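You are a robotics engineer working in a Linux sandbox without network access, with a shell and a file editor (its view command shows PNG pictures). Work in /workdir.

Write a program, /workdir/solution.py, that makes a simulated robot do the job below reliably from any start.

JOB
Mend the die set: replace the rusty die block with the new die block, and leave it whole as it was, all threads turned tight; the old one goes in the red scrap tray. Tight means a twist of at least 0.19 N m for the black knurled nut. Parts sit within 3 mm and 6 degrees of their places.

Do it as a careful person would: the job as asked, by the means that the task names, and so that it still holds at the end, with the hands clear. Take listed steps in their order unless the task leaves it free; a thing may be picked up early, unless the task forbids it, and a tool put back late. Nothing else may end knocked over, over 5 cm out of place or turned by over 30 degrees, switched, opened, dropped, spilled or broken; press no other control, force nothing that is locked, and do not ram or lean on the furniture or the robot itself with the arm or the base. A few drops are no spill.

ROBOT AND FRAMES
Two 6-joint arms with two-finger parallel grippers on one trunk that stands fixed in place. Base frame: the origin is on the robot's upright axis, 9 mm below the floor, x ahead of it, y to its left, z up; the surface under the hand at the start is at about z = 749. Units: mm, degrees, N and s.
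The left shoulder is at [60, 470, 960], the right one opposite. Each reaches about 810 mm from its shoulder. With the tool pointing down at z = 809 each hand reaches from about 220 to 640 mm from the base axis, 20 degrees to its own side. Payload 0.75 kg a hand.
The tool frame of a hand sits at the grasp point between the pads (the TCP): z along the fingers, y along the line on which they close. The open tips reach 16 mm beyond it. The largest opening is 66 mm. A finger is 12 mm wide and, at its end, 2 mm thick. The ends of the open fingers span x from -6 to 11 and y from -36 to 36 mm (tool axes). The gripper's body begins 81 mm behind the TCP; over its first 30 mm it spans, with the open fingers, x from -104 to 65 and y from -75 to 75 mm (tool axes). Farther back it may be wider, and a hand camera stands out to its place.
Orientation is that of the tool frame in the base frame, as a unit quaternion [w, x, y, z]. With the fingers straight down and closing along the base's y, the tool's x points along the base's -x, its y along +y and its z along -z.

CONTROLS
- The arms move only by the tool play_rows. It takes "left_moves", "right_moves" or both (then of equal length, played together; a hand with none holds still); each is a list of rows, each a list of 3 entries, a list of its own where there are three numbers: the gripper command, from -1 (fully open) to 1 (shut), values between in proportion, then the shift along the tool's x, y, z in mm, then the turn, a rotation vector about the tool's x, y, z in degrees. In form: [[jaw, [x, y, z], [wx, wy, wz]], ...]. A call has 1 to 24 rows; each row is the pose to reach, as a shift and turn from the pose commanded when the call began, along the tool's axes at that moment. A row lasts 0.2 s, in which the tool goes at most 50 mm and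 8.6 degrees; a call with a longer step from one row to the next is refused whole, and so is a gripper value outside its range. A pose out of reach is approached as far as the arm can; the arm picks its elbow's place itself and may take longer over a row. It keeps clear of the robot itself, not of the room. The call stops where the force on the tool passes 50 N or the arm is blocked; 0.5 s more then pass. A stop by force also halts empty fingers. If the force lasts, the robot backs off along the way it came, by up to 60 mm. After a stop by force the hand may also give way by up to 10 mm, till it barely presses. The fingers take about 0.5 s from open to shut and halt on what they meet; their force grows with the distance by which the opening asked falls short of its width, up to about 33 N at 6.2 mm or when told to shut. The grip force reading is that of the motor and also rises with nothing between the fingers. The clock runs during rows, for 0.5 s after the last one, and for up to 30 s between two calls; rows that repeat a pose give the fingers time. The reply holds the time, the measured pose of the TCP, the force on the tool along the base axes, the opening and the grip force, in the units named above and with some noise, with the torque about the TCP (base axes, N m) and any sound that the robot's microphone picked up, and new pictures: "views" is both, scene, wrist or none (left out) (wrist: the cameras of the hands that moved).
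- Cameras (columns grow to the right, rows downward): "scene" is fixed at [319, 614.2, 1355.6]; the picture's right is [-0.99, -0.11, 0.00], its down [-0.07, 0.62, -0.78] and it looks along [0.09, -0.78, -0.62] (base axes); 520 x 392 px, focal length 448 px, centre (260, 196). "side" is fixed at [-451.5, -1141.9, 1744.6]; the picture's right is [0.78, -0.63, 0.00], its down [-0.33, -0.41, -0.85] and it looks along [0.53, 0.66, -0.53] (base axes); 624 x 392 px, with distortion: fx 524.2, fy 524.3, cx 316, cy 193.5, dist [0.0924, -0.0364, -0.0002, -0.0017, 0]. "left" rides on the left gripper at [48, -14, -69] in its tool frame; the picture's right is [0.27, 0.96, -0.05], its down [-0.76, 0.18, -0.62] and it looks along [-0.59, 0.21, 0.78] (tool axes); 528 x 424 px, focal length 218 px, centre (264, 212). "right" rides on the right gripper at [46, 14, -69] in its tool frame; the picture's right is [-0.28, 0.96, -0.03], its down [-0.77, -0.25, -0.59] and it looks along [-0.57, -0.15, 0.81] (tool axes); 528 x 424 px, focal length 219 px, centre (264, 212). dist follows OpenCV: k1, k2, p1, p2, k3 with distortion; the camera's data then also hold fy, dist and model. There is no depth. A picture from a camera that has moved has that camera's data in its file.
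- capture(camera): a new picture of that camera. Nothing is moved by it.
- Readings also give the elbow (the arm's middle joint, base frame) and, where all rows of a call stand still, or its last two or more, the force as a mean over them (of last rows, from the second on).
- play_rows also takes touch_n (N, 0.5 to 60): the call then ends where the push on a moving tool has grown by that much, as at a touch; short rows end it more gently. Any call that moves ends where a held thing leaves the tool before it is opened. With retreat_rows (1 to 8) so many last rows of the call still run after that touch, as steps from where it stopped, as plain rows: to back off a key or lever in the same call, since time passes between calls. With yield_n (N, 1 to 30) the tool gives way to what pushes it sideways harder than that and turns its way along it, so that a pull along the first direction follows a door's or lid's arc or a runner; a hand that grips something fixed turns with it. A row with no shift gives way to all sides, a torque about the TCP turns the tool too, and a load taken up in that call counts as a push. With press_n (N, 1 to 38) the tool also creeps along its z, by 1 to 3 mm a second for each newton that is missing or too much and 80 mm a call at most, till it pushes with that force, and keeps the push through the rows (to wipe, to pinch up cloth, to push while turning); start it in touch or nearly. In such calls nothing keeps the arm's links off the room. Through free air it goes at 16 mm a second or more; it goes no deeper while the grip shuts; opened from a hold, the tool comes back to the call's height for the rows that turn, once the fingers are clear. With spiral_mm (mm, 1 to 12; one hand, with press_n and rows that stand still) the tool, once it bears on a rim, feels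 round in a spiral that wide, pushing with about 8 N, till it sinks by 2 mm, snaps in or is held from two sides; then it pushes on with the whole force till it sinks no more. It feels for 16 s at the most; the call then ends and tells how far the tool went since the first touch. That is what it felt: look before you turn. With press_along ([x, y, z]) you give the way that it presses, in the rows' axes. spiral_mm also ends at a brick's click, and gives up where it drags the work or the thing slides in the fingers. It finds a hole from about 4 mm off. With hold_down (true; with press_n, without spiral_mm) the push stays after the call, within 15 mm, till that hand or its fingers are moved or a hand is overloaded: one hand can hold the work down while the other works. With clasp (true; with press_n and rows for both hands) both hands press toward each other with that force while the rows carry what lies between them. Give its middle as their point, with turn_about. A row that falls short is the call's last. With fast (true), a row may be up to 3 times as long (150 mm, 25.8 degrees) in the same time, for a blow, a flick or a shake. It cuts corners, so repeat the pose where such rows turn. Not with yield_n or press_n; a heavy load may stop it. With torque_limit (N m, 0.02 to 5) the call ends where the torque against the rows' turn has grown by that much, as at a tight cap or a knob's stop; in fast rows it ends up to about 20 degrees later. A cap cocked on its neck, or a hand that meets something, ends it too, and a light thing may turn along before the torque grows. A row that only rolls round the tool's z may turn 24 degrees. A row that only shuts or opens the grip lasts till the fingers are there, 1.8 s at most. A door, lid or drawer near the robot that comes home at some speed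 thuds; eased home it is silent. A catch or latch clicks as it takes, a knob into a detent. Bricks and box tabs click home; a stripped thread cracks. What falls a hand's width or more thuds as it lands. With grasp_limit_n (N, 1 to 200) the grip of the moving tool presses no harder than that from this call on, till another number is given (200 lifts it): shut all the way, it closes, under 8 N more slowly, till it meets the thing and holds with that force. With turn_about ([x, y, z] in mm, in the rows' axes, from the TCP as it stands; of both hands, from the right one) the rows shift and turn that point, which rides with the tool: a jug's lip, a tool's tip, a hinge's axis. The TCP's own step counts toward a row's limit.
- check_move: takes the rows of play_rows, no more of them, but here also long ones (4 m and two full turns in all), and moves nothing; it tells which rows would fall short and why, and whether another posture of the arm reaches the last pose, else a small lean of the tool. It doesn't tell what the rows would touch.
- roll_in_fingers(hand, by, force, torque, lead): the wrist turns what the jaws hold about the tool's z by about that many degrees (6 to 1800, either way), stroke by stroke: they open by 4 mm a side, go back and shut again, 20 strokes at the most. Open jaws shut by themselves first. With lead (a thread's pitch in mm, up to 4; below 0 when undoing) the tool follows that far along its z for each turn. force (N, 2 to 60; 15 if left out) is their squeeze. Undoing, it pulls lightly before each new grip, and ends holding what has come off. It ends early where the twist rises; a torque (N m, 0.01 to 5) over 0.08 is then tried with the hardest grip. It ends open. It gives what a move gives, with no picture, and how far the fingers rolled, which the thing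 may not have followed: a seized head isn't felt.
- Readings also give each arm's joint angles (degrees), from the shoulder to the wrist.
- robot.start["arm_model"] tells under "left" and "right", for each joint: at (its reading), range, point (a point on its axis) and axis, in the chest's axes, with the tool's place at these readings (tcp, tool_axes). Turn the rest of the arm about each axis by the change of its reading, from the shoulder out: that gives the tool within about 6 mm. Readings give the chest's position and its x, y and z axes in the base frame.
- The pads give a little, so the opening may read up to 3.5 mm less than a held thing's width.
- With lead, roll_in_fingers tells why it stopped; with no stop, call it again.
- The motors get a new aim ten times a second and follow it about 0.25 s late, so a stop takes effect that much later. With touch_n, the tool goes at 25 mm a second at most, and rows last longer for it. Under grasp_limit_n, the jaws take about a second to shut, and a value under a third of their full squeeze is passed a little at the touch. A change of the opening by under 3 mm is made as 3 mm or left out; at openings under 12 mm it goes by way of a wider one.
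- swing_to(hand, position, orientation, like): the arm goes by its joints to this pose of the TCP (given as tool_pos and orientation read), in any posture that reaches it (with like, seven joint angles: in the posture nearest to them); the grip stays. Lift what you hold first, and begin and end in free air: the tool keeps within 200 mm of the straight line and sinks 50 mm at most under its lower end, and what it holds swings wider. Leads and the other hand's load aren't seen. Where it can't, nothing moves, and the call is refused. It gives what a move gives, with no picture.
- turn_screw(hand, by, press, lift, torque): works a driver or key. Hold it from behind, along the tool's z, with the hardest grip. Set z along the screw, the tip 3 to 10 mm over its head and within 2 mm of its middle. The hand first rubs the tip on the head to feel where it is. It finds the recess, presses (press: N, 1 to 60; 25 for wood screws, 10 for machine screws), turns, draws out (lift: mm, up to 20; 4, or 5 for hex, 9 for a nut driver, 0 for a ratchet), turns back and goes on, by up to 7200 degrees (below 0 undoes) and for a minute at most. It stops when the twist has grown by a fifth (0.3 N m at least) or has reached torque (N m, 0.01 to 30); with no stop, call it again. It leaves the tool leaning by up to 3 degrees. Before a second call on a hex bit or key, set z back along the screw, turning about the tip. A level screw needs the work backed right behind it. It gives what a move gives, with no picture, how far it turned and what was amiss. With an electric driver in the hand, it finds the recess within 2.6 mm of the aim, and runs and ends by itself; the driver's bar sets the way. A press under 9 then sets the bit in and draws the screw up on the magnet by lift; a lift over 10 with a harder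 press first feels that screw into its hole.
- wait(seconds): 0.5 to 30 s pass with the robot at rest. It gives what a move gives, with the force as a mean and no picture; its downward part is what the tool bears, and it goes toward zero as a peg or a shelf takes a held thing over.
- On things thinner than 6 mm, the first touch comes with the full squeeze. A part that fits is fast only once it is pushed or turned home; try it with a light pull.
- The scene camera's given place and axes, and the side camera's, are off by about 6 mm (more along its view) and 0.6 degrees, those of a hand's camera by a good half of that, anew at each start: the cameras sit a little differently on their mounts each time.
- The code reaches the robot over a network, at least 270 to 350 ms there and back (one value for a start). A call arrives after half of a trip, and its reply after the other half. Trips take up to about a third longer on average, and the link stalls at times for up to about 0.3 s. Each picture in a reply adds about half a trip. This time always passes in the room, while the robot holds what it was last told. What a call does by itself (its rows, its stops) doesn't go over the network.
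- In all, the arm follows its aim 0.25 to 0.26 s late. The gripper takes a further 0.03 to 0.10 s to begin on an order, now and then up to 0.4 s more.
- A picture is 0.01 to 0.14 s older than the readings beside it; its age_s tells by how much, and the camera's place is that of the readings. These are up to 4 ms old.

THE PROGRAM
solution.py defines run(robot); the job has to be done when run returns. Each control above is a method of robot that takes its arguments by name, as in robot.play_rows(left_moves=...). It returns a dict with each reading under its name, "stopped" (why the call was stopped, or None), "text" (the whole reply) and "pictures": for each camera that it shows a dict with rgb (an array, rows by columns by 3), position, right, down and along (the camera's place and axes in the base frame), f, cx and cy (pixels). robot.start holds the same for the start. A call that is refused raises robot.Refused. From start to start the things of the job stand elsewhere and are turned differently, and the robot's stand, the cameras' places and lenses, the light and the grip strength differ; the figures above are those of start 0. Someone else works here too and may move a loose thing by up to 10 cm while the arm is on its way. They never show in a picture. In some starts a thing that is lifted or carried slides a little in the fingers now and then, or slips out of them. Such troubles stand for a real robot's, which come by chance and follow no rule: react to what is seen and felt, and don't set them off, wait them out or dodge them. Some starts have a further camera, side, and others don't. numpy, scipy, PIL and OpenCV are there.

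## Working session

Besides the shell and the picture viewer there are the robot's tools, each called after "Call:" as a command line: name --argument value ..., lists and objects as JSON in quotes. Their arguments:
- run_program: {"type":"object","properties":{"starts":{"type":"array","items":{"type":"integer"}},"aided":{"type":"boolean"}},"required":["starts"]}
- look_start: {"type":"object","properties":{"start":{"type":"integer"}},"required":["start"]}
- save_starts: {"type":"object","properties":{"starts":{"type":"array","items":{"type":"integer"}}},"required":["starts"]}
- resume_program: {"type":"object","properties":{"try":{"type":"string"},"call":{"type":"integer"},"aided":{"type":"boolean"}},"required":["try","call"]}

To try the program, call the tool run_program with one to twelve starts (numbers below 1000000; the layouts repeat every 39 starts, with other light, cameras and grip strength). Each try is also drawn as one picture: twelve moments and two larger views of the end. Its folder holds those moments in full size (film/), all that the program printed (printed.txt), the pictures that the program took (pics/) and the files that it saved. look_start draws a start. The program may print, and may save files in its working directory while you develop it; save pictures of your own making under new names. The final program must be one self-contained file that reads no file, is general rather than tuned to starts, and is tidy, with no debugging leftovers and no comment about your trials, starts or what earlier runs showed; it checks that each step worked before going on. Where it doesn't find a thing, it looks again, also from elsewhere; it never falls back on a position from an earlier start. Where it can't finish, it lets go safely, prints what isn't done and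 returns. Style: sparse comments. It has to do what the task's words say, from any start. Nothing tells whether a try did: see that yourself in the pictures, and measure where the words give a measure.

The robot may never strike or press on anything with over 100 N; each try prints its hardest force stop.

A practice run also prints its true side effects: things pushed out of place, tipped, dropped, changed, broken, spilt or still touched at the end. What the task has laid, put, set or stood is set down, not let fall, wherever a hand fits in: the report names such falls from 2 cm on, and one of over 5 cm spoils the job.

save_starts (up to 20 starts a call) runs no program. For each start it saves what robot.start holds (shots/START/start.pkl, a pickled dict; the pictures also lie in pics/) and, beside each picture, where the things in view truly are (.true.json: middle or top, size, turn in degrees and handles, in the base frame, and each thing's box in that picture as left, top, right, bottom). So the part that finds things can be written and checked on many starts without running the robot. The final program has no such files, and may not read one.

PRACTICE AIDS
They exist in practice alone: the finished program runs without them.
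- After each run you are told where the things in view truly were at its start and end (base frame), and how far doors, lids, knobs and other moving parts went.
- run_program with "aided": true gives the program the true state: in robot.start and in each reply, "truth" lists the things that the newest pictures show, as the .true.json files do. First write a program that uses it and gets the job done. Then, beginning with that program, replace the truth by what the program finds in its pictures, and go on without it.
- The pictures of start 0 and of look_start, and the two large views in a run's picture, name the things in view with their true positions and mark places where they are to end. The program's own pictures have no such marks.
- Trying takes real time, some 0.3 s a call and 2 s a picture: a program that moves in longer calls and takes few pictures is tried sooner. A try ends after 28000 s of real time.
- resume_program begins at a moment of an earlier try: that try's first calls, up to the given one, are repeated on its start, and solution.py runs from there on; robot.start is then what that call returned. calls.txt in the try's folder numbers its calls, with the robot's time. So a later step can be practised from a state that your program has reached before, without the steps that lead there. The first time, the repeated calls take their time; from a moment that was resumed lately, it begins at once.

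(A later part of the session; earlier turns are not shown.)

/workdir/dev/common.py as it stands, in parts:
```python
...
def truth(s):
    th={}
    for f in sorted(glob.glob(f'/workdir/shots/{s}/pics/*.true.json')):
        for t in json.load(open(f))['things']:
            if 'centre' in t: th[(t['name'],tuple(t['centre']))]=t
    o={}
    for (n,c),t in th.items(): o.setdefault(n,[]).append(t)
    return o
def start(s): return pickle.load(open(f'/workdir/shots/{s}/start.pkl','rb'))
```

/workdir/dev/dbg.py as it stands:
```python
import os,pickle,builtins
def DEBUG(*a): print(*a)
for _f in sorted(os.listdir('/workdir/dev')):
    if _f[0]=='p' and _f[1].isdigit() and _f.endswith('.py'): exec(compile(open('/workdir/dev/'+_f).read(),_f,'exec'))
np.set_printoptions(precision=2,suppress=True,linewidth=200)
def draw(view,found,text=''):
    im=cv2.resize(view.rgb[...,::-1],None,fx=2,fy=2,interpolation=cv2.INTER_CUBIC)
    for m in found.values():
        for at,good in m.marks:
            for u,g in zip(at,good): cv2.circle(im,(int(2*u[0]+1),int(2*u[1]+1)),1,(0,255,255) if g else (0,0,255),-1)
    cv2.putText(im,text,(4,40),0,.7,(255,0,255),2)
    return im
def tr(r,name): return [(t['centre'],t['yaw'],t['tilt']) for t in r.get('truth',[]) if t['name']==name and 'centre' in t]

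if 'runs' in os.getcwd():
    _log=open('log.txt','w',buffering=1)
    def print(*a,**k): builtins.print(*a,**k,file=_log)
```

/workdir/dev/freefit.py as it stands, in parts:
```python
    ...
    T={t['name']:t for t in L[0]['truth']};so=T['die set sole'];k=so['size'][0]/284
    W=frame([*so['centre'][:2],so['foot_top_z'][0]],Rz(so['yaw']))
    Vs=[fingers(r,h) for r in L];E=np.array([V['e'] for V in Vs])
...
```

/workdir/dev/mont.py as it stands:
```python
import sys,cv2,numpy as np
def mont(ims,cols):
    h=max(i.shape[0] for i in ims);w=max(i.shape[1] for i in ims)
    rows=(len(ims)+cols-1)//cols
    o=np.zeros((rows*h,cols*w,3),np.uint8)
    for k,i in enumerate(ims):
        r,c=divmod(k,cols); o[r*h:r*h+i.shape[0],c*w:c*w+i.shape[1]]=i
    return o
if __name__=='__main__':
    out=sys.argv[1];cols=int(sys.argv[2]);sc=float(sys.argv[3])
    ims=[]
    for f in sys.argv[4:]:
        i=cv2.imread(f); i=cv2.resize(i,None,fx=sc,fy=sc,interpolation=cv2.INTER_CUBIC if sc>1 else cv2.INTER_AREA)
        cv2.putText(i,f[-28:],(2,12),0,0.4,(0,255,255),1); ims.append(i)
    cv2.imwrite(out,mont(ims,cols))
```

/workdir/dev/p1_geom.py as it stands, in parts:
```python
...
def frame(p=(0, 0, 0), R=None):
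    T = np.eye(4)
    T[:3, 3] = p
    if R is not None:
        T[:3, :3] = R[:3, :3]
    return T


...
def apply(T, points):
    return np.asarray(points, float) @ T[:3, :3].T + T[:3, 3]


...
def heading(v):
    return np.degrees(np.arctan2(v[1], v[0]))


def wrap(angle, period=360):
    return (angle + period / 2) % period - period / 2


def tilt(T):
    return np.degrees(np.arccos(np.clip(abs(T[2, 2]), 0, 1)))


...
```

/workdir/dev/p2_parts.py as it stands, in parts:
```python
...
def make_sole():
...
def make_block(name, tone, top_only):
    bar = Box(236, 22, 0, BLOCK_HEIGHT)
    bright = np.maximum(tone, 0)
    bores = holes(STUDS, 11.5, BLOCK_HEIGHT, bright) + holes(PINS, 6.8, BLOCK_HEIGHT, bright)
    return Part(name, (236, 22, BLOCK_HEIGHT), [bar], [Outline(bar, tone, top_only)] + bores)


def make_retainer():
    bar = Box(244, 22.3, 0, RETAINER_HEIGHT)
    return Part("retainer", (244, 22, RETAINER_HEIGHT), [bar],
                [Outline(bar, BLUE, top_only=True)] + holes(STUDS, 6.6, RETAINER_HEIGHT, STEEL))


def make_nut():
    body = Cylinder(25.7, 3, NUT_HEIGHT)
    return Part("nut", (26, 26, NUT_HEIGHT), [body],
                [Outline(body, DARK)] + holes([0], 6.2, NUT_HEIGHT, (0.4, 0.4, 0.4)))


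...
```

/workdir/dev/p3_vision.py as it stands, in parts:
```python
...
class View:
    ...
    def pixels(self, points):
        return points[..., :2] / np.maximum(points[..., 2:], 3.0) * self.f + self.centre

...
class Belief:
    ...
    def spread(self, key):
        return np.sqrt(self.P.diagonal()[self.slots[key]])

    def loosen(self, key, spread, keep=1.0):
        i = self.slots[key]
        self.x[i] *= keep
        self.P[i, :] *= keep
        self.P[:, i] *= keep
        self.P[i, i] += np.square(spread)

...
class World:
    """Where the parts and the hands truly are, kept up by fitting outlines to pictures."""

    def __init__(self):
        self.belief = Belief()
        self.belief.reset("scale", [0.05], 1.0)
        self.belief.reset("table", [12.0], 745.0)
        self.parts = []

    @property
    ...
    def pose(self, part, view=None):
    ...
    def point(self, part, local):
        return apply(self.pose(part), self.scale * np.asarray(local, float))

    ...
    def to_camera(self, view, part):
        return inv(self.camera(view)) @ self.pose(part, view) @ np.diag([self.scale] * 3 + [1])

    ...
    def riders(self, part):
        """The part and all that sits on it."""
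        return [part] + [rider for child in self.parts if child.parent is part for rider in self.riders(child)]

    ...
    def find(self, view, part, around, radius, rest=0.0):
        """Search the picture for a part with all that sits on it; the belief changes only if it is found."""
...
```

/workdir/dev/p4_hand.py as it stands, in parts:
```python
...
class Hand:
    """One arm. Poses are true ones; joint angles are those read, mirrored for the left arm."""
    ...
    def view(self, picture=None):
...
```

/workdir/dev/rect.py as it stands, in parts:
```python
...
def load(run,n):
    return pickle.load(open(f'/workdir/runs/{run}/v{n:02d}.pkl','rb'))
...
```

Call:
run_program --starts '[0,5,7,8,12,14,20,26,27,30]' --aided true

```text
start 0: the program ran to its end; ended at 47 s after 24 calls; force stops 0; side effects: none; picture: runs/010_start0/film.png
truly, at the start (base frame, mm): die set sole middle [481.0, -109.0, 777.0], turned -129.0 degrees; new die block middle [430.0, -345.0, 768.0], turned 148.0 degrees; punch pin middle [414.0, -192.0, 775.0], turned -129.0 degrees; blue retainer middle [481.0, -109.0, 795.0], turned -129.0 degrees; black knurled nut middle [515.0, -67.0, 808.0], turned 139.0 degrees; black knurled nut middle [448.0, -150.0, 808.0], turned -82.0 degrees; rusty die block middle [481.0, -109.0, 767.0], turned -129.0 degrees; red scrap tray top [439.0, 141.0, 753.0], turned -103.0 degrees; red scrap tray middle [439.0, 141.0, 767.0], turned -103.0 degrees; spares board middle [387.0, -402.0, 760.0], turned -98.0 degrees
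truly, at the end (base frame, mm): die set sole middle [481.0, -109.0, 777.0], turned -129.0 degrees; new die block middle [430.0, -345.0, 768.0], turned 148.0 degrees; punch pin middle [414.0, -192.0, 775.0], turned -129.0 degrees; blue retainer middle [481.0, -109.0, 795.0], turned -129.0 degrees; black knurled nut middle [515.0, -67.0, 808.0], turned 139.0 degrees; black knurled nut middle [448.0, -150.0, 808.0], turned -82.0 degrees; rusty die block middle [481.0, -109.0, 767.0], turned -129.0 degrees; red scrap tray top [439.0, 141.0, 753.0], turned -103.0 degrees; spares board middle [387.0, -402.0, 760.0], turned -98.0 degrees; die set leaflet middle [704.0, -147.0, 882.0], turned -100.0 degrees; red scrap tray middle [439.0, 141.0, 767.0], turned -103.0 degrees

start 5: the program ran to its end; ended at 43 s after 22 calls; force stops 0; side effects: none; picture: runs/010_start5/film.png
truly, at the start (base frame, mm): die set sole middle [424.0, -141.0, 775.0], turned -43.0 degrees; new die block middle [379.0, -473.0, 766.0], turned -151.0 degrees; punch pin middle [341.0, -64.0, 773.0], turned -43.0 degrees; punch pin middle [424.0, -141.0, 773.0], turned -43.0 degrees; punch pin middle [507.0, -219.0, 773.0], turned -43.0 degrees; blue retainer middle [424.0, -141.0, 794.0], turned -43.0 degrees; black knurled nut middle [382.0, -103.0, 807.0], turned 119.0 degrees; black knurled nut middle [465.0, -180.0, 807.0], turned -43.0 degrees; rusty die block middle [424.0, -141.0, 764.0], turned -43.0 degrees; red scrap tray top [514.0, 181.0, 750.0], turned -85.0 degrees; red scrap tray middle [514.0, 181.0, 764.0], turned -85.0 degrees; die set leaflet middle [724.0, -174.0, 878.0], turned -93.0 degrees; spares board middle [452.0, -547.0, 757.0], turned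 -80.0 degrees
truly, at the end (base frame, mm): die set sole middle [424.0, -141.0, 775.0], turned -43.0 degrees; new die block middle [379.0, -473.0, 766.0], turned -151.0 degrees; punch pin middle [341.0, -64.0, 773.0], turned -43.0 degrees; punch pin middle [424.0, -141.0, 773.0], turned -43.0 degrees; blue retainer middle [424.0, -141.0, 794.0], turned -43.0 degrees; black knurled nut middle [382.0, -103.0, 807.0], turned 119.0 degrees; black knurled nut middle [465.0, -180.0, 807.0], turned -43.0 degrees; rusty die block middle [424.0, -141.0, 764.0], turned -43.0 degrees; red scrap tray top [514.0, 181.0, 750.0], turned -85.0 degrees; spares board middle [452.0, -547.0, 757.0], turned -80.0 degrees; red scrap tray middle [514.0, 181.0, 764.0], turned -85.0 degrees; die set leaflet middle [724.0, -174.0, 878.0], turned -93.0 degrees

start 7: the program ran to its end; ended at 50 s after 24 calls; force stops 0; side effects: none; picture: runs/010_start7/film.png
truly, at the start (base frame, mm): die set sole middle [452.0, -51.0, 773.0], turned -110.0 degrees; new die block middle [503.0, -389.0, 764.0], turned 134.0 degrees; punch pin middle [485.0, 43.0, 771.0], turned -110.0 degrees; blue retainer middle [452.0, -51.0, 790.0], turned -110.0 degrees; black knurled nut middle [469.0, -4.0, 801.0], turned -1.0 degrees; black knurled nut middle [435.0, -98.0, 801.0], turned -25.0 degrees; rusty die block middle [452.0, -51.0, 763.0], turned -110.0 degrees; red scrap tray top [545.0, 234.0, 750.0], turned -82.0 degrees; red scrap tray middle [545.0, 234.0, 763.0], turned -82.0 degrees; die set leaflet middle [733.0, -100.0, 879.0], turned -92.0 degrees
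truly, at the end (base frame, mm): die set sole middle [452.0, -51.0, 773.0], turned -110.0 degrees; new die block middle [503.0, -389.0, 764.0], turned 134.0 degrees; punch pin middle [485.0, 43.0, 771.0], turned -110.0 degrees; punch pin middle [452.0, -51.0, 771.0], turned -110.0 degrees; punch pin middle [418.0, -145.0, 771.0], turned -110.0 degrees; blue retainer middle [452.0, -51.0, 790.0], turned -110.0 degrees; black knurled nut middle [469.0, -4.0, 801.0], turned -1.0 degrees; black knurled nut middle [435.0, -98.0, 801.0], turned -25.0 degrees; rusty die block middle [452.0, -51.0, 763.0], turned -110.0 degrees; red scrap tray top [545.0, 234.0, 750.0], turned -82.0 degrees; spares board middle [424.0, -454.0, 757.0], turned -106.0 degrees; die set leaflet middle [733.0, -100.0, 879.0], turned -92.0 degrees; red scrap tray middle [545.0, 234.0, 763.0], turned -82.0 degrees

start 8: the program ran to its end; ended at 40 s after 21 calls; force stops 0; side effects: none; picture: runs/010_start8/film.png
truly, at the start (base frame, mm): die set sole middle [440.0, 32.0, 778.0], turned -40.0 degrees; new die block middle [447.0, -297.0, 770.0], turned 11.0 degrees; punch pin middle [356.0, 102.0, 776.0], turned -40.0 degrees; punch pin middle [440.0, 32.0, 776.0], turned -40.0 degrees; punch pin middle [524.0, -38.0, 776.0], turned -40.0 degrees; blue retainer middle [440.0, 32.0, 796.0], turned -40.0 degrees; black knurled nut middle [398.0, 67.0, 808.0], turned -40.0 degrees; black knurled nut middle [482.0, -3.0, 808.0], turned -40.0 degrees; rusty die block middle [440.0, 32.0, 767.0], turned -40.0 degrees; red scrap tray top [457.0, 306.0, 753.0], turned -109.0 degrees; red scrap tray middle [457.0, 306.0, 767.0], turned -109.0 degrees; die set leaflet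 middle [710.0, -47.0, 882.0], turned -85.0 degrees; spares board middle [421.0, -350.0, 760.0], turned -83.0 degrees
truly, at the end (base frame, mm): die set sole middle [440.0, 32.0, 778.0], turned -40.0 degrees; new die block middle [447.0, -297.0, 770.0], turned 11.0 degrees; punch pin middle [356.0, 102.0, 776.0], turned -40.0 degrees; punch pin middle [440.0, 32.0, 776.0], turned -40.0 degrees; punch pin middle [524.0, -38.0, 776.0], turned -40.0 degrees; blue retainer middle [440.0, 32.0, 796.0], turned -40.0 degrees; black knurled nut middle [398.0, 67.0, 808.0], turned -40.0 degrees; black knurled nut middle [482.0, -3.0, 808.0], turned -40.0 degrees; rusty die block middle [440.0, 32.0, 767.0], turned -40.0 degrees; red scrap tray top [457.0, 306.0, 753.0], turned -109.0 degrees; spares board middle [421.0, -350.0, 760.0], turned -83.0 degrees; red scrap tray middle [457.0, 306.0, 767.0], turned -109.0 degrees; die set leaflet middle [710.0, -47.0, 882.0], turned -85.0 degrees

start 12: the program ran to its end; ended at 39 s after 21 calls; force stops 0; side effects: none; picture: runs/010_start12/film.png
truly, at the start (base frame, mm): die set sole middle [491.0, -71.0, 775.0], turned -85.0 degrees; new die block middle [470.0, -276.0, 767.0], turned -175.0 degrees; punch pin middle [481.0, 39.0, 773.0], turned -85.0 degrees; blue retainer middle [491.0, -71.0, 793.0], turned -85.0 degrees; black knurled nut middle [486.0, -16.0, 806.0], turned -85.0 degrees; black knurled nut middle [496.0, -126.0, 806.0], turned -85.0 degrees; rusty die block middle [491.0, -71.0, 764.0], turned -85.0 degrees; red scrap tray top [382.0, 322.0, 750.0], turned -78.0 degrees; spares board middle [471.0, -358.0, 757.0], turned -85.0 degrees; red scrap tray middle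 [382.0, 322.0, 764.0], turned -78.0 degrees
truly, at the end (base frame, mm): die set sole middle [491.0, -71.0, 775.0], turned -85.0 degrees; new die block middle [470.0, -276.0, 767.0], turned -175.0 degrees; punch pin middle [481.0, 39.0, 773.0], turned -85.0 degrees; punch pin middle [501.0, -181.0, 773.0], turned -85.0 degrees; blue retainer middle [491.0, -71.0, 793.0], turned -85.0 degrees; black knurled nut middle [486.0, -16.0, 806.0], turned -85.0 degrees; black knurled nut middle [496.0, -126.0, 806.0], turned -85.0 degrees; rusty die block middle [491.0, -71.0, 764.0], turned -85.0 degrees; red scrap tray top [382.0, 322.0, 750.0], turned -78.0 degrees; spares board middle [471.0, -358.0, 757.0], turned -85.0 degrees; red scrap tray middle [382.0, 322.0, 764.0], turned -78.0 degrees; die set leaflet middle [715.0, -5.0, 879.0], turned -88.0 degrees

start 14: the program ran to its end; ended at 36 s after 21 calls; force stops 0; side effects: none; picture: runs/010_start14/film.png
truly, at the start (base frame, mm): die set sole middle [395.0, 36.0, 775.0], turned -99.0 degrees; new die block middle [484.0, -288.0, 767.0], turned -37.0 degrees; punch pin middle [411.0, 140.0, 773.0], turned -99.0 degrees; blue retainer middle [395.0, 36.0, 793.0], turned -99.0 degrees; black knurled nut middle [403.0, 88.0, 806.0], turned 56.0 degrees; black knurled nut middle [388.0, -15.0, 804.0], turned -99.0 degrees; rusty die block middle [395.0, 36.0, 765.0], turned -99.0 degrees; red scrap tray top [440.0, 288.0, 752.0], turned -92.0 degrees; spares board middle [419.0, -314.0, 758.0], turned -85.0 degrees; red scrap tray middle [440.0, 288.0, 765.0], turned -92.0 degrees; die set leaflet middle [692.0, -19.0, 881.0], turned -90.0 degrees
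truly, at the end (base frame, mm): die set sole middle [395.0, 36.0, 775.0], turned -99.0 degrees; new die block middle [484.0, -288.0, 767.0], turned -37.0 degrees; punch pin middle [411.0, 140.0, 773.0], turned -99.0 degrees; blue retainer middle [395.0, 36.0, 793.0], turned -99.0 degrees; black knurled nut middle [403.0, 88.0, 806.0], turned 56.0 degrees; black knurled nut middle [388.0, -15.0, 804.0], turned -99.0 degrees; rusty die block middle [395.0, 36.0, 765.0], turned -99.0 degrees; red scrap tray top [440.0, 288.0, 752.0], turned -92.0 degrees; spares board middle [419.0, -314.0, 758.0], turned -85.0 degrees; red scrap tray middle [440.0, 288.0, 765.0], turned -92.0 degrees; die set leaflet middle [692.0, -19.0, 881.0], turned -90.0 degrees

start 20: the program ran to its end; ended at 45 s after 22 calls; force stops 0; side effects: none; picture: runs/010_start20/film.png
truly, at the start (base frame, mm): die set sole middle [280.0, -21.0, 771.0], turned -94.0 degrees; new die block middle [503.0, -225.0, 751.0], turned -79.0 degrees; punch pin middle [287.0, 82.0, 769.0], turned -94.0 degrees; punch pin middle [280.0, -21.0, 769.0], turned -94.0 degrees; punch pin middle [274.0, -124.0, 769.0], turned -94.0 degrees; blue retainer middle [280.0, -21.0, 789.0], turned -94.0 degrees; black knurled nut middle [284.0, 31.0, 801.0], turned 147.0 degrees; black knurled nut middle [277.0, -73.0, 800.0], turned -94.0 degrees; rusty die block middle [280.0, -21.0, 761.0], turned -94.0 degrees; red scrap tray top [417.0, 275.0, 748.0], turned -82.0 degrees; red scrap tray middle [417.0, 275.0, 761.0], turned -82.0 degrees; die set leaflet middle [655.0, -43.0, 877.0], turned -91.0 degrees; spares board middle [411.0, -389.0, 754.0], turned -146.0 degrees
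truly, at the end (base frame, mm): die set sole middle [280.0, -21.0, 771.0], turned -94.0 degrees; new die block middle [503.0, -225.0, 751.0], turned -79.0 degrees; punch pin middle [287.0, 82.0, 769.0], turned -94.0 degrees; punch pin middle [280.0, -21.0, 769.0], turned -94.0 degrees; punch pin middle [274.0, -124.0, 769.0], turned -94.0 degrees; blue retainer middle [280.0, -21.0, 789.0], turned -94.0 degrees; black knurled nut middle [284.0, 31.0, 801.0], turned 147.0 degrees; black knurled nut middle [277.0, -73.0, 800.0], turned -94.0 degrees; rusty die block middle [280.0, -21.0, 761.0], turned -94.0 degrees; red scrap tray top [417.0, 275.0, 748.0], turned -82.0 degrees; spares board middle [411.0, -389.0, 754.0], turned -146.0 degrees; die set leaflet middle [655.0, -43.0, 877.0], turned -91.0 degrees; red scrap tray middle [417.0, 275.0, 761.0], turned -82.0 degrees

start 26: the program ran to its end; ended at 38 s after 21 calls; force stops 0; side effects: none; picture: runs/010_start26/film.png
truly, at the start (base frame, mm): die set sole middle [433.0, -126.0, 771.0], turned -62.0 degrees; new die block middle [412.0, -333.0, 754.0], turned -169.0 degrees; blue retainer middle [433.0, -126.0, 788.0], turned -62.0 degrees; black knurled nut middle [409.0, -81.0, 800.0], turned 100.0 degrees; black knurled nut middle [457.0, -171.0, 801.0], turned 65.0 degrees; rusty die block middle [433.0, -126.0, 761.0], turned -62.0 degrees; red scrap tray top [509.0, 220.0, 748.0], turned -74.0 degrees; red scrap tray middle [509.0, 220.0, 761.0], turned -74.0 degrees; spares board middle [454.0, -447.0, 754.0], turned -80.0 degrees; die set leaflet middle [703.0, -109.0, 877.0], turned -81.0 degrees
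truly, at the end (base frame, mm): die set sole middle [433.0, -126.0, 771.0], turned -62.0 degrees; new die block middle [412.0, -333.0, 754.0], turned -169.0 degrees; punch pin middle [482.0, -217.0, 769.0], turned -62.0 degrees; blue retainer middle [433.0, -126.0, 788.0], turned -62.0 degrees; black knurled nut middle [409.0, -81.0, 800.0], turned 100.0 degrees; black knurled nut middle [457.0, -171.0, 801.0], turned 65.0 degrees; rusty die block middle [433.0, -126.0, 761.0], turned -62.0 degrees; red scrap tray top [509.0, 220.0, 748.0], turned -74.0 degrees; spares board middle [454.0, -447.0, 754.0], turned -80.0 degrees; die set leaflet middle [703.0, -109.0, 877.0], turned -81.0 degrees; red scrap tray middle [509.0, 220.0, 761.0], turned -74.0 degrees

start 27: the program ran to its end; ended at 44 s after 22 calls; force stops 0; side effects: none; picture: runs/010_start27/film.png
truly, at the start (base frame, mm): die set sole middle [398.0, -84.0, 773.0], turned -108.0 degrees; new die block middle [575.0, -329.0, 763.0], turned 177.0 degrees; punch pin middle [432.0, 22.0, 771.0], turned -108.0 degrees; punch pin middle [398.0, -84.0, 771.0], turned -108.0 degrees; punch pin middle [364.0, -190.0, 771.0], turned -108.0 degrees; blue retainer middle [398.0, -84.0, 792.0], turned -108.0 degrees; black knurled nut middle [415.0, -31.0, 805.0], turned 150.0 degrees; black knurled nut middle [381.0, -137.0, 806.0], turned 50.0 degrees; rusty die block middle [398.0, -84.0, 762.0], turned -108.0 degrees; red scrap tray top [490.0, 143.0, 749.0], turned -105.0 degrees; red scrap tray middle [490.0, 143.0, 762.0], turned -105.0 degrees; spares board middle [474.0, -436.0, 755.0], turned -83.0 degrees; die set leaflet middle [765.0, -93.0, 877.0], turned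 -93.0 degrees
truly, at the end (base frame, mm): die set sole middle [398.0, -84.0, 773.0], turned -108.0 degrees; new die block middle [575.0, -329.0, 763.0], turned 177.0 degrees; punch pin middle [432.0, 22.0, 771.0], turned -108.0 degrees; punch pin middle [398.0, -84.0, 771.0], turned -108.0 degrees; punch pin middle [364.0, -190.0, 771.0], turned -108.0 degrees; blue retainer middle [398.0, -84.0, 792.0], turned -108.0 degrees; black knurled nut middle [415.0, -31.0, 805.0], turned 150.0 degrees; black knurled nut middle [381.0, -137.0, 806.0], turned 50.0 degrees; rusty die block middle [398.0, -84.0, 762.0], turned -108.0 degrees; red scrap tray top [490.0, 143.0, 749.0], turned -105.0 degrees; spares board middle [474.0, -436.0, 755.0], turned -83.0 degrees; die set leaflet middle [765.0, -93.0, 877.0], turned -93.0 degrees; red scrap tray middle [490.0, 143.0, 762.0], turned -105.0 degrees

start 30: the program ran to its end; ended at 40 s after 21 calls; force stops 0; side effects: none; picture: runs/010_start30/film.png
truly, at the start (base frame, mm): die set sole middle [442.0, 10.0, 758.0], turned -32.0 degrees; new die block middle [564.0, -308.0, 751.0], turned 65.0 degrees; punch pin middle [356.0, 64.0, 756.0], turned -32.0 degrees; punch pin middle [442.0, 10.0, 756.0], turned -32.0 degrees; punch pin middle [528.0, -44.0, 756.0], turned -32.0 degrees; blue retainer middle [442.0, 10.0, 775.0], turned -32.0 degrees; black knurled nut middle [399.0, 37.0, 786.0], turned -32.0 degrees; black knurled nut middle [485.0, -17.0, 787.0], turned 179.0 degrees; rusty die block middle [442.0, 10.0, 748.0], turned -32.0 degrees; red scrap tray top [436.0, 199.0, 735.0], turned -83.0 degrees; red scrap tray middle [436.0, 199.0, 748.0], turned -83.0 degrees
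truly, at the end (base frame, mm): die set sole middle [442.0, 10.0, 758.0], turned -32.0 degrees; new die block middle [564.0, -308.0, 751.0], turned 65.0 degrees; punch pin middle [356.0, 64.0, 756.0], turned -32.0 degrees; punch pin middle [442.0, 10.0, 756.0], turned -32.0 degrees; punch pin middle [528.0, -44.0, 756.0], turned -32.0 degrees; blue retainer middle [442.0, 10.0, 775.0], turned -32.0 degrees; black knurled nut middle [399.0, 37.0, 786.0], turned -32.0 degrees; black knurled nut middle [485.0, -17.0, 787.0], turned 179.0 degrees; rusty die block middle [442.0, 10.0, 748.0], turned -32.0 degrees; red scrap tray top [436.0, 199.0, 735.0], turned -83.0 degrees; spares board middle [537.0, -397.0, 741.0], turned -44.0 degrees; die set leaflet middle [757.0, -30.0, 864.0], turned -86.0 degrees; red scrap tray middle [436.0, 199.0, 748.0], turned -83.0 degrees
```

```bash
cd /workdir && python3 - <<'E'
import sys; sys.path.insert(0,'/workdir/dev')
from mont import *; import pickle
ims=[]
for s in (0,5,7,8,12,14,20,26,27,30):
    st,log=pickle.load(open(f'runs/010_start{s}/log.pkl','rb'))
    for i in (0,6,7,8,9): ims.append(cv2.resize(log[i][1]['rgb'][:270,:,::-1],None,fx=.7,fy=.7,interpolation=cv2.INTER_AREA))
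cv2.imwrite('/tmp/m.jpg',mont(ims,5))
E
```

```text
(no output)
```

View /tmp/m.jpg

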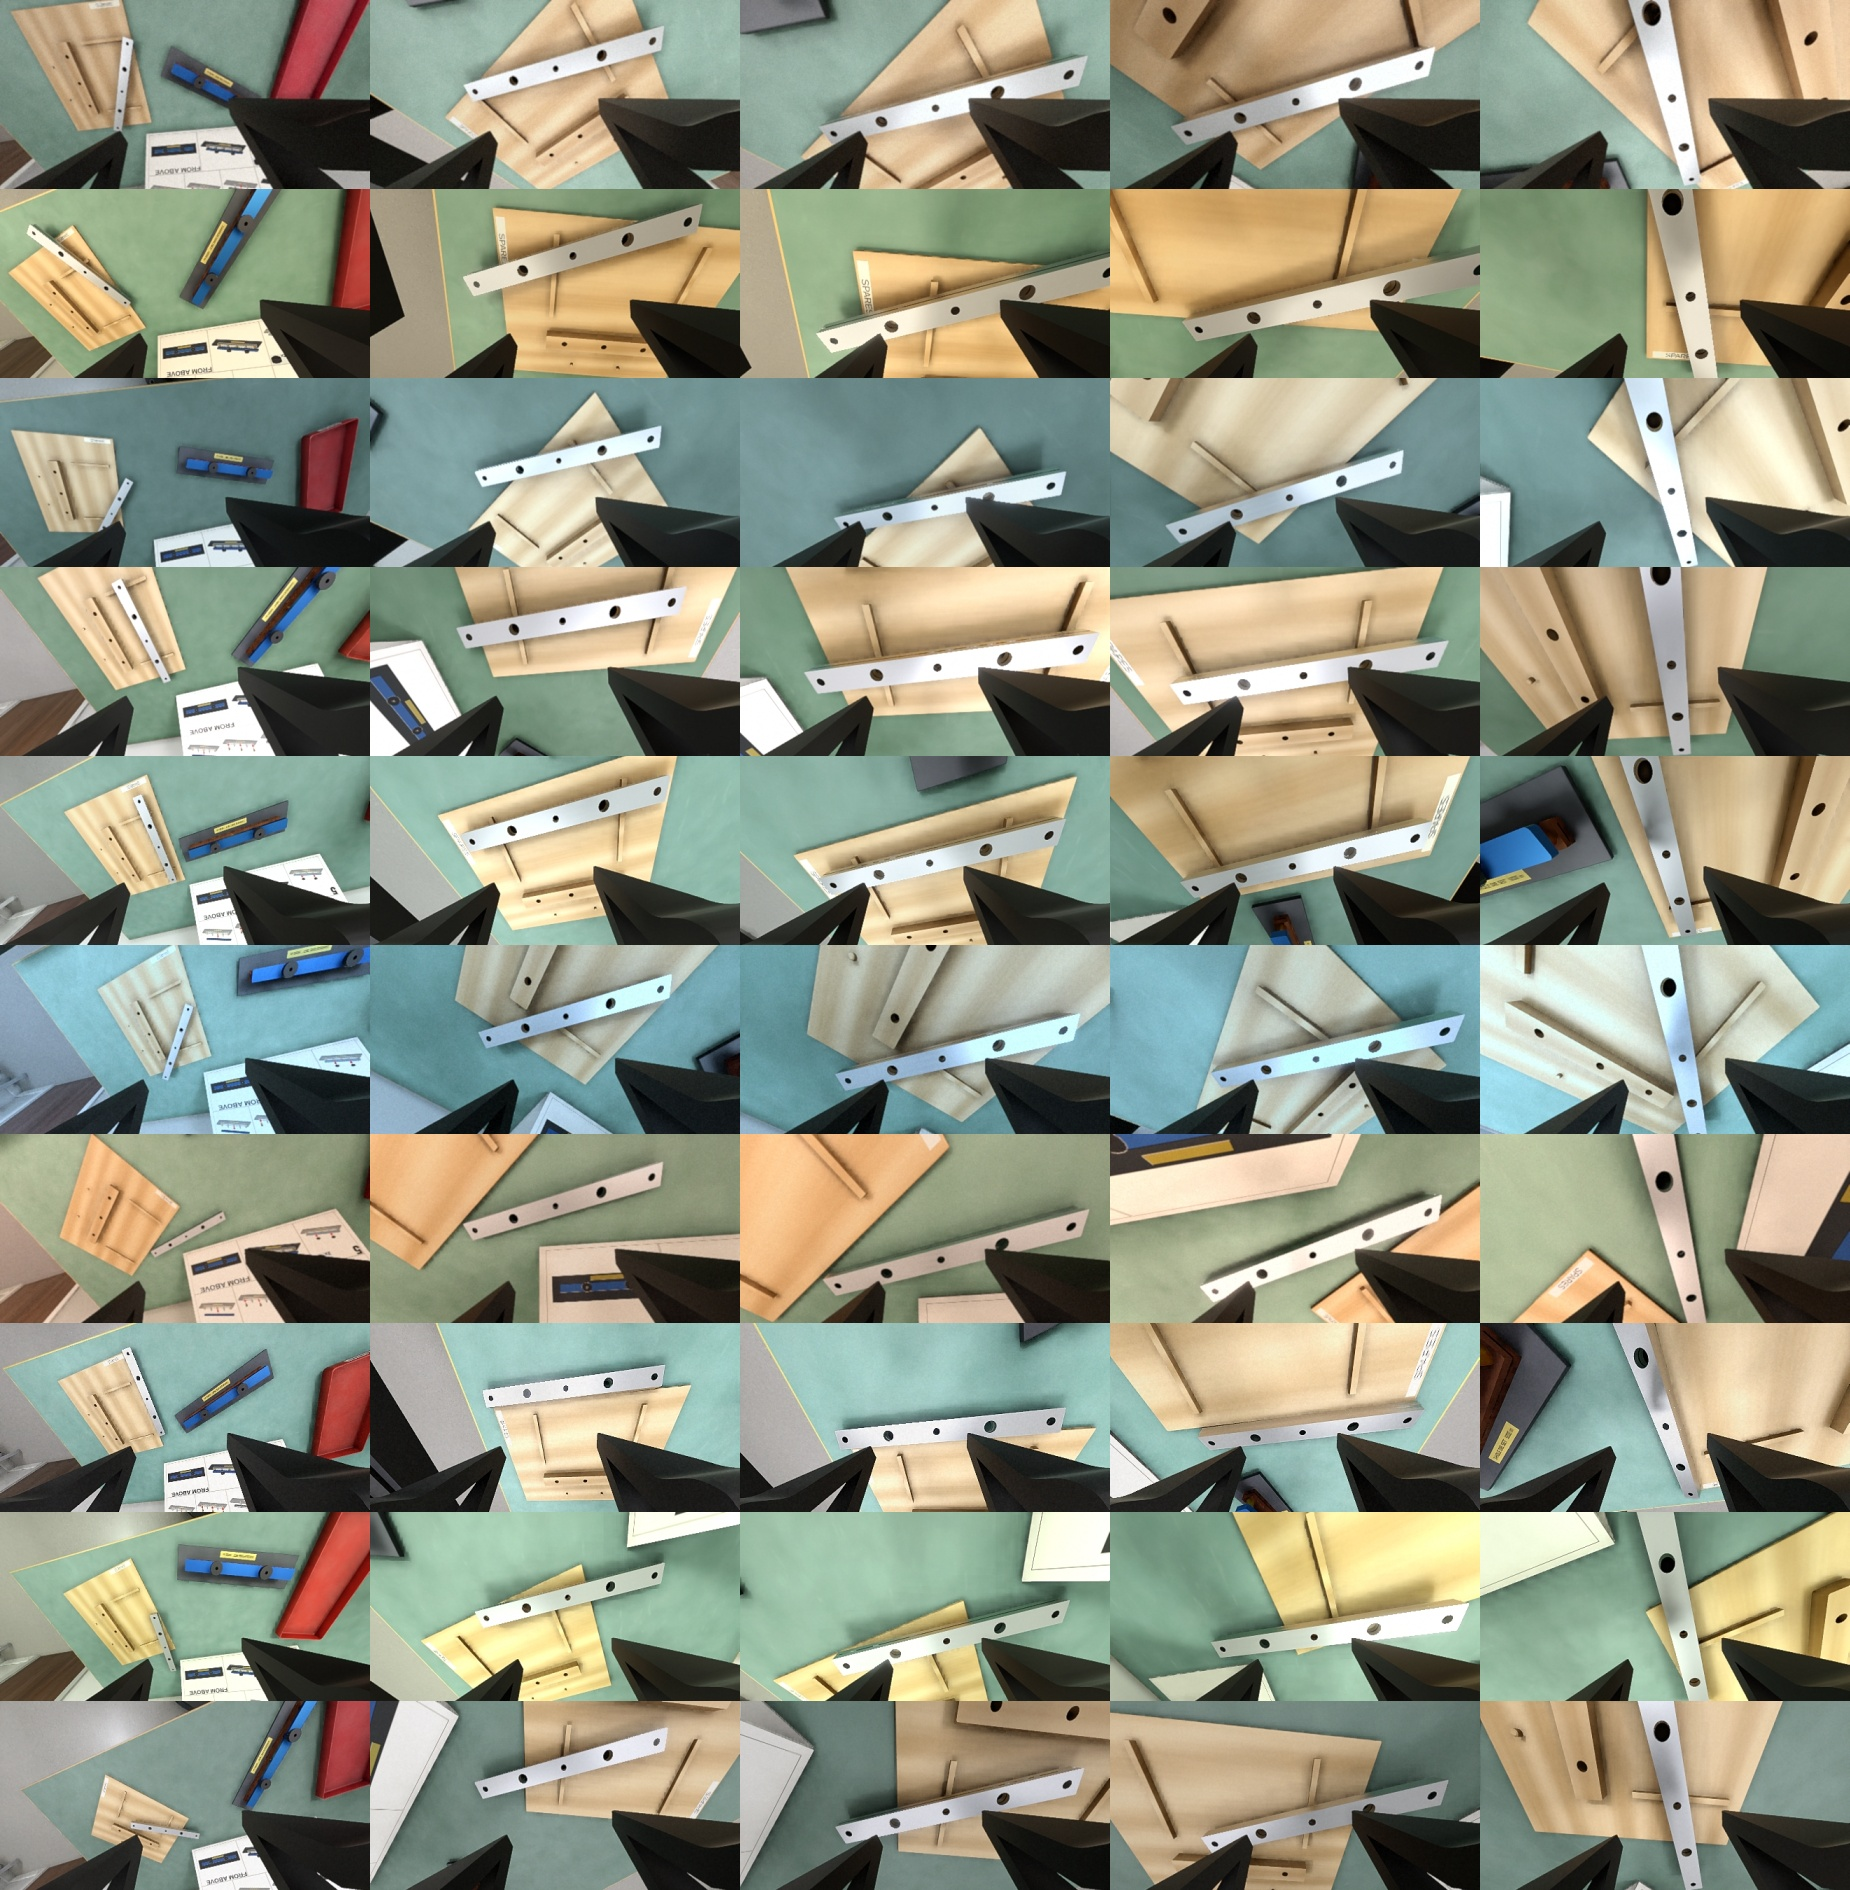

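```bash
cd /workdir && cat > dev/t_survey.py <<'E'
import sys,time; sys.path.insert(0,'/workdir/dev')
import dbg
from dbg import *; import common; from mont import mont
if len(sys.argv)<2: dbg.DEBUG=lambda *a:0
class Fake: pass
ims=[];strips=[]
def side_strip(w,v,part):
    T=w.to_camera(v,part);side=np.sign(inv(T)[1,3])
    z,x=np.meshgrid(np.arange(17,-2,-.25),np.arange(-110,110,1.),indexing='ij')
    px=v.pixels(apply(T,np.stack([x,0*x+11*side,z],-1)))
    return side,cv2.remap(v.rgb,np.float32(px),None,cv2.INTER_CUBIC)
for s in [int(a) for a in sys.argv[1:]] or (0,5,7,8,12,14,20,26,27,30):
    r=Fake();r.start,log=pickle.load(open(f'/workdir/runs/010_start{s}/log.pkl','rb'));T=common.truth(s);so=T['die set sole'][0];nb=T['new die block'][0]
    w=World();R=Hand(r,'right',w);t=time.time()
    sole,ret,old,new=make_sole(),make_retainer(),make_block('old',RUST,False),make_block('new',STEEL,True);nuts=[make_nut(),make_nut()]
    for p in(sole,new): w.put(p,None,frame([-5000,0,0]),[1]*6)
    w.put(ret,sole,frame([0,0,RETAINER_SEAT]),[.3,.3,.2,.2,.1,.2])
    for n,x in zip(nuts,STUDS): w.put(n,sole,frame([x,0,NUT_SEAT+.5]),[.2,.2,.6,.2,.2,.1])
    R.view(r.start['pictures']['right'])
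    V=[R.view(log[0][1])];f=w.find(V[0],sole,[400,-60],240);print(s,'sole',f and [round(m.share,2) for m in f.values()],end=' ')
    for i in range(1,6):
        V.append(R.view(log[i][1]));f=w.fit(V[-1],w.riders(sole));print(round(f[sole].share,2),end=' ')
    P=w.pose(sole);print('k %.3f/%.3f'%(w.scale,so['size'][0]/284),w.belief.spread('scale')*100,P[:3,3]-[*so['centre'][:2],so['foot_top_z'][0]],round(wrap(heading(P[:,0])-so['yaw']),1),len(R.mount_fits),round(time.time()-t,1))
    f=w.find(V[2],new,[430,-380],240,12);print('   new',f and round(f[new].share,2),end=' ')
    for i in range(6,10):
        V.append(R.view(log[i][1]));f=w.fit(V[-1],[new]);P=w.pose(new);print(round(f[new].share,2),(w.point(new,[0,0,7.5])-nb['centre']).round(),round(tilt(P),1),end=' ')
        if i in(7,8):
            sd,im=side_strip(w,V[-1],new);true=sd*np.cos(np.radians(heading(P[:,0])-nb['yaw']))<0
            im=cv2.resize(im[...,::-1],None,fx=2,fy=1.5);cv2.putText(im,f'{s} {true}',(0,12),0,.5,(0,0,255));strips.append(im)
    print('/',nb['tilt'])
    pickle.dump((w,R,V,sole,new),open(f'/tmp/w{s}.pkl','wb'))
cv2.imwrite('/tmp/m.jpg',mont(strips,4))
E
python3 dev/t_survey.py
```

```text
0 sole [1.0, 1.0, 0.62, 0.58] 0.99 1.0 0.99 0.99 0.98 k 0.990/0.989 [0.26] [ 6.59 -0.74  3.05] -0.3 6 2.3
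   new 0.83 0.98 [ 5. -2.  0.] 2.9 0.95 [ 5. -2.  1.] 2.6 1.0 [ 6. -2.  1.] 2.8 0.94 [ 6. -2.  1.] 2.8 / 3
5 sole [1.0, 1.0, 0.48, 0.64] 1.0 1.0 1.0 1.0 1.0 k 1.059/1.053 [0.39] [-2.58 -1.79 -6.15] -0.3 7 2.4
   new 0.97 0.99 [-0. -3. -3.] 3.9 1.0 [-1. -2. -3.] 3.2 0.99 [-2. -1. -3.] 3.2 0.99 [-2. -1. -2.] 3.2 / 3
7 sole [0.97, 1.0, 0.66, 0.6] 1.0 0.83 0.94 0.91 0.77 k 0.930/0.926 [0.23] [1.98 3.69 5.35] 0.1 7 2.6
   new 0.94 0.87 [2. 3. 4.] 4.5 0.99 [2. 3. 4.] 4.6 1.0 [2. 3. 5.] 5.0 0.91 [2. 3. 5.] 5.1 / 5
8 sole None 0.0 0.0 0.0 0.0 0.0 k 1.000/1.011 [5.] [-5440.   -32.    -4.] 40.0 5 2.1
   new 0.97 1.0 [-3. -8.  4.] 3.9 0.99 [ 9. -7.  3.] 1.6 1.0 [11. -9.  2.] 0.2 0.99 [11. -9.  2.] 0.2 / 0
12 sole [0.99, 0.98, 0.88, 0.78] 0.98 1.0 1.0 0.99 1.0 k 1.020/1.021 [0.25] [-0.46  2.79 -5.28] 0.4 7 2.4
   new 1.0 0.97 [ 0.  3. -4.] 2.0 0.95 [ 0.  3. -4.] 1.6 1.0 [ 0.  3. -4.] 0.5 0.92 [ 0.  3. -4.] 0.4 / 0
14 sole [0.68, 0.98, 0.72, 0.7] 0.96 0.65 1.0 1.0 0.95 k 0.970/0.965 [0.27] [-0.61 -1.17  0.64] 0.5 7 2.3
   new 0.95 1.0 [-0. -3.  0.] 6.9 1.0 [-0. -2.  0.] 6.0 0.96 [-1. -3.  1.] 3.9 0.99 [-1. -3.  1.] 3.7 / 4
20 sole None 0.0 0.0 0.0 0.0 0.0 k 1.000/0.958 [5.] [-5280.    21.     1.] 94.0 6 2.0
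   new 0.95 1.0 [ 1. -1.  4.] 3.1 1.0 [ 5. -2.  3.] 2.0 0.95 [ 4. -2.  1.] 0.6 0.95 [ 4. -2.  2.] 0.7 / 0
26 sole [1.0, 1.0, 0.73, 0.63] 0.99 1.0 1.0 1.0 1.0 k 0.952/0.951 [0.33] [-1.77  0.34 -1.09] -0.2 5 2.3
   new 1.0 1.0 [-3.  1.  0.] 14.9 1.0 [-3.  1.  0.] 16.7 0.97 [-3.  1.  0.] 17.8 0.92 [-3.  1.  1.] 17.7 / 18
27 sole [0.98, 1.0, 0.75, 0.76] 1.0 0.77 1.0 0.98 0.91 k 1.037/1.032 [0.36] [ 7.32 -2.89  2.23] 0.1 6 2.4
   new 1.0 1.0 [ 7. -5.  1.] 5.9 0.99 [ 7. -5.  1.] 5.7 1.0 [ 8. -4.  1.] 5.4 0.94 [ 8. -4.  1.] 5.3 / 5
30 sole [0.82, 0.79, 0.18, 0.21] 0.95 0.85 0.81 0.87 0.85 k 0.939/0.940 [0.27] [ -1.78   0.54 -12.77] 0.5 6 2.3
   new 1.0 1.0 [ 7. -6. -4.] 2.1 1.0 [ 6. -9. -2.] 1.9 1.0 [ 7. -8. -1.] 0.7 1.0 [ 7. -9. -1.] 0.6 / 0
```

View /tmp/m.jpg

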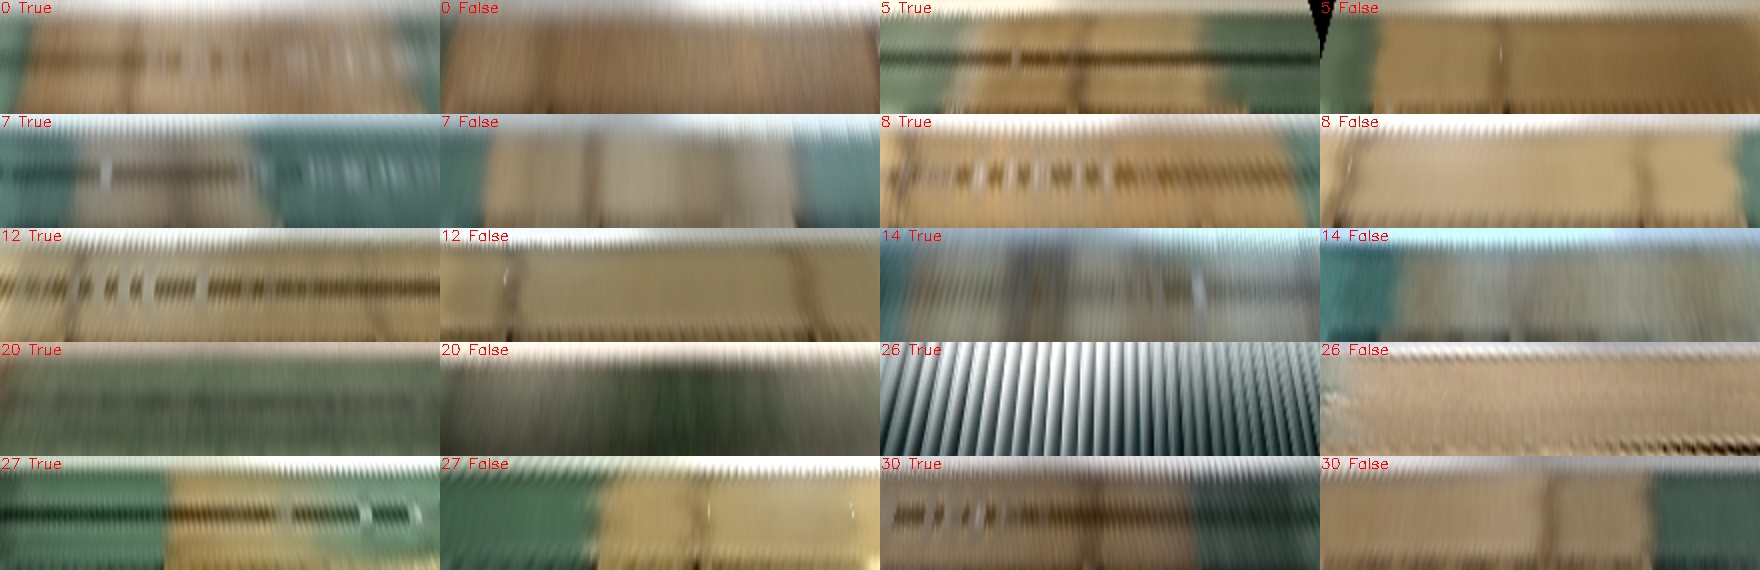

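```bash
cd /workdir && python3 dev/t_survey.py 8 30 | cut -c1-170 | grep -v "cand new" ; python3 - <<'E'
import sys; sys.path.insert(0,'/workdir/dev')
from dbg import *; from mont import mont
ims=[]
w,R,V,sole,new=pickle.load(open('/tmp/w30.pkl','rb'))
for v in (V[0],V[3],V[4]):
    w.belief.loosen(R.errors[1],SLACK,0);ims.append(draw(v,w.fit(v,w.riders(sole)))[:560])
w,R,V,sole,new=pickle.load(open('/tmp/w8.pkl','rb'));ims.append(draw(V[0],{})[:560])
cv2.imwrite('/tmp/m.jpg',cv2.resize(mont(ims,2),None,fx=.8,fy=.8,interpolation=cv2.INTER_AREA))
E
```

```text
cand sole [ 408. -258.] 6 [(187, 0.5, 0, 0), (121, 0.26, 0, 0), (67, 0.09, 18, 1)] -108 [236. 210. 170.]
cand sole [ 408. -258.] 186 [(203, 0.58, 0, 0), (121, 0.3, 0, 0), (67, 0.28, 18, 17)] -85 [229. 201. 161.]
cand sole [465.  35.] 136 [(68, 0.62, 0, 0), (106, 0.02, 0, 0), (67, 0.07, 18, 0)] -119 [73. 59. 74.]
cand sole [465.  35.] 316 [(133, 0.32, 0, 0), (100, 0.03, 0, 0), (67, 0.28, 18, 7)] -134 [71. 58. 75.]
cand sole [ 332. -265.] 6 [(151, 0.64, 0, 0), (82, 0.39, 0, 0), (32, 0.03, 8, 0)] -58 [233. 203. 164.]
cand sole [ 332. -265.] 186 [(170, 0.67, 0, 0), (82, 0.33, 0, 0), (67, 0.07, 18, 0)] -46 [235. 205. 164.]
cand sole [ 470. -252.] 4 [(209, 0.43, 0, 0), (119, 0.26, 0, 0), (67, 0.01, 18, 0)] -128 [213. 187. 149.]
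cand sole [ 470. -252.] 184 [(231, 0.52, 0, 0), (120, 0.17, 0, 0), (67, 0.31, 18, 5)] -109 [199. 174. 142.]
cand sole [410.  88.] 136 [(64, 0.45, 0, 0), (75, 0.03, 0, 0), (67, 0.09, 18, 0)] -82 [69. 62. 95.]
cand sole [410.  88.] 316 [(116, 0.4, 0, 0), (86, 0.1, 0, 0), (17, 0.18, 0, 0)] -103 [59. 49. 38.]
8 sole None 0.0 0.0 0.0 0.0 0.0 k 1.000/1.011 [5.] [-5440.   -32.    -4.] 40.0 5 2.0
   new 0.97 1.0 [-3. -8.  4.] 3.9 0.99 [ 9. -7.  3.] 1.6 1.0 [11. -9.  2.] 0.2 0.99 [11. -9.  2.] 0.2 / 0
cand sole [418.  15.] 148 [(83, 0.82, 0, 0), (111, 0.79, 0, 0), (67, 0.24, 18, 3)] -7 [69. 83. 83.]
cand sole [418.  15.] 328 [(138, 0.82, 0, 0), (108, 0.79, 0, 0), (67, 0.18, 18, 2)] 9 [68. 82. 89.]
cand sole [468. -18.] 148 [(107, 0.65, 0, 0), (105, 0.7, 0, 0), (67, 0.19, 18, 11)] -31 [60. 99. 78.]
cand sole [468. -18.] 328 [(170, 0.59, 0, 0), (103, 0.71, 0, 0), (67, 0.15, 18, 9)] -35 [64. 86. 83.]
cand sole [ 552. -292.] 48 [(110, 0.58, 0, 0), (125, 0.08, 0, 0), (67, 0.37, 18, 0)] -104 [190. 175. 140.]
cand sole [ 552. -292.] 228 [(210, 0.44, 0, 0), (124, 0.09, 0, 0), (67, 0.12, 18, 0)] -128 [190. 175. 143.]
cand sole [372.  42.] 148 [(107, 0.66, 0, 0), (81, 0.78, 0, 0), (67, 0.09, 18, 3)] -6 [ 72. 116.  98.]
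cand sole [372.  42.] 328 [(112, 0.62, 0, 0), (81, 0.81, 0, 0), (0, 0.0, 0, 0)] -6 [70. 90. 84.]
cand sole [445. 142.] 8 [(142, 0.29, 0, 0), (114, 0.01, 0, 0), (67, 0.0, 18, 0)] -178 [123.  54.  53.]
cand sole [445. 142.] 188 [(74, 0.86, 0, 0), (90, 0.01, 0, 0), (67, 0.06, 18, 4)] -85 [109.  30.  30.]
30 sole [0.82, 0.79, 0.18, 0.21] 0.95 0.85 0.81 0.87 0.85 k 0.939/0.940 [0.27] [ -1.78   0.54 -12.77] 0.5 6 2.3
   new 1.0 1.0 [ 7. -6. -4.] 2.1 1.0 [ 6. -9. -2.] 1.9 1.0 [ 7. -8. -1.] 0.7 1.0 [ 7. -9. -1.] 0.6 / 0Traceback (most recent call last):
  File "<stdin>", line 4, in <module>
AttributeError: Can't get attribute 'Fake' on <module '__main__' from '<stdin>'>
```

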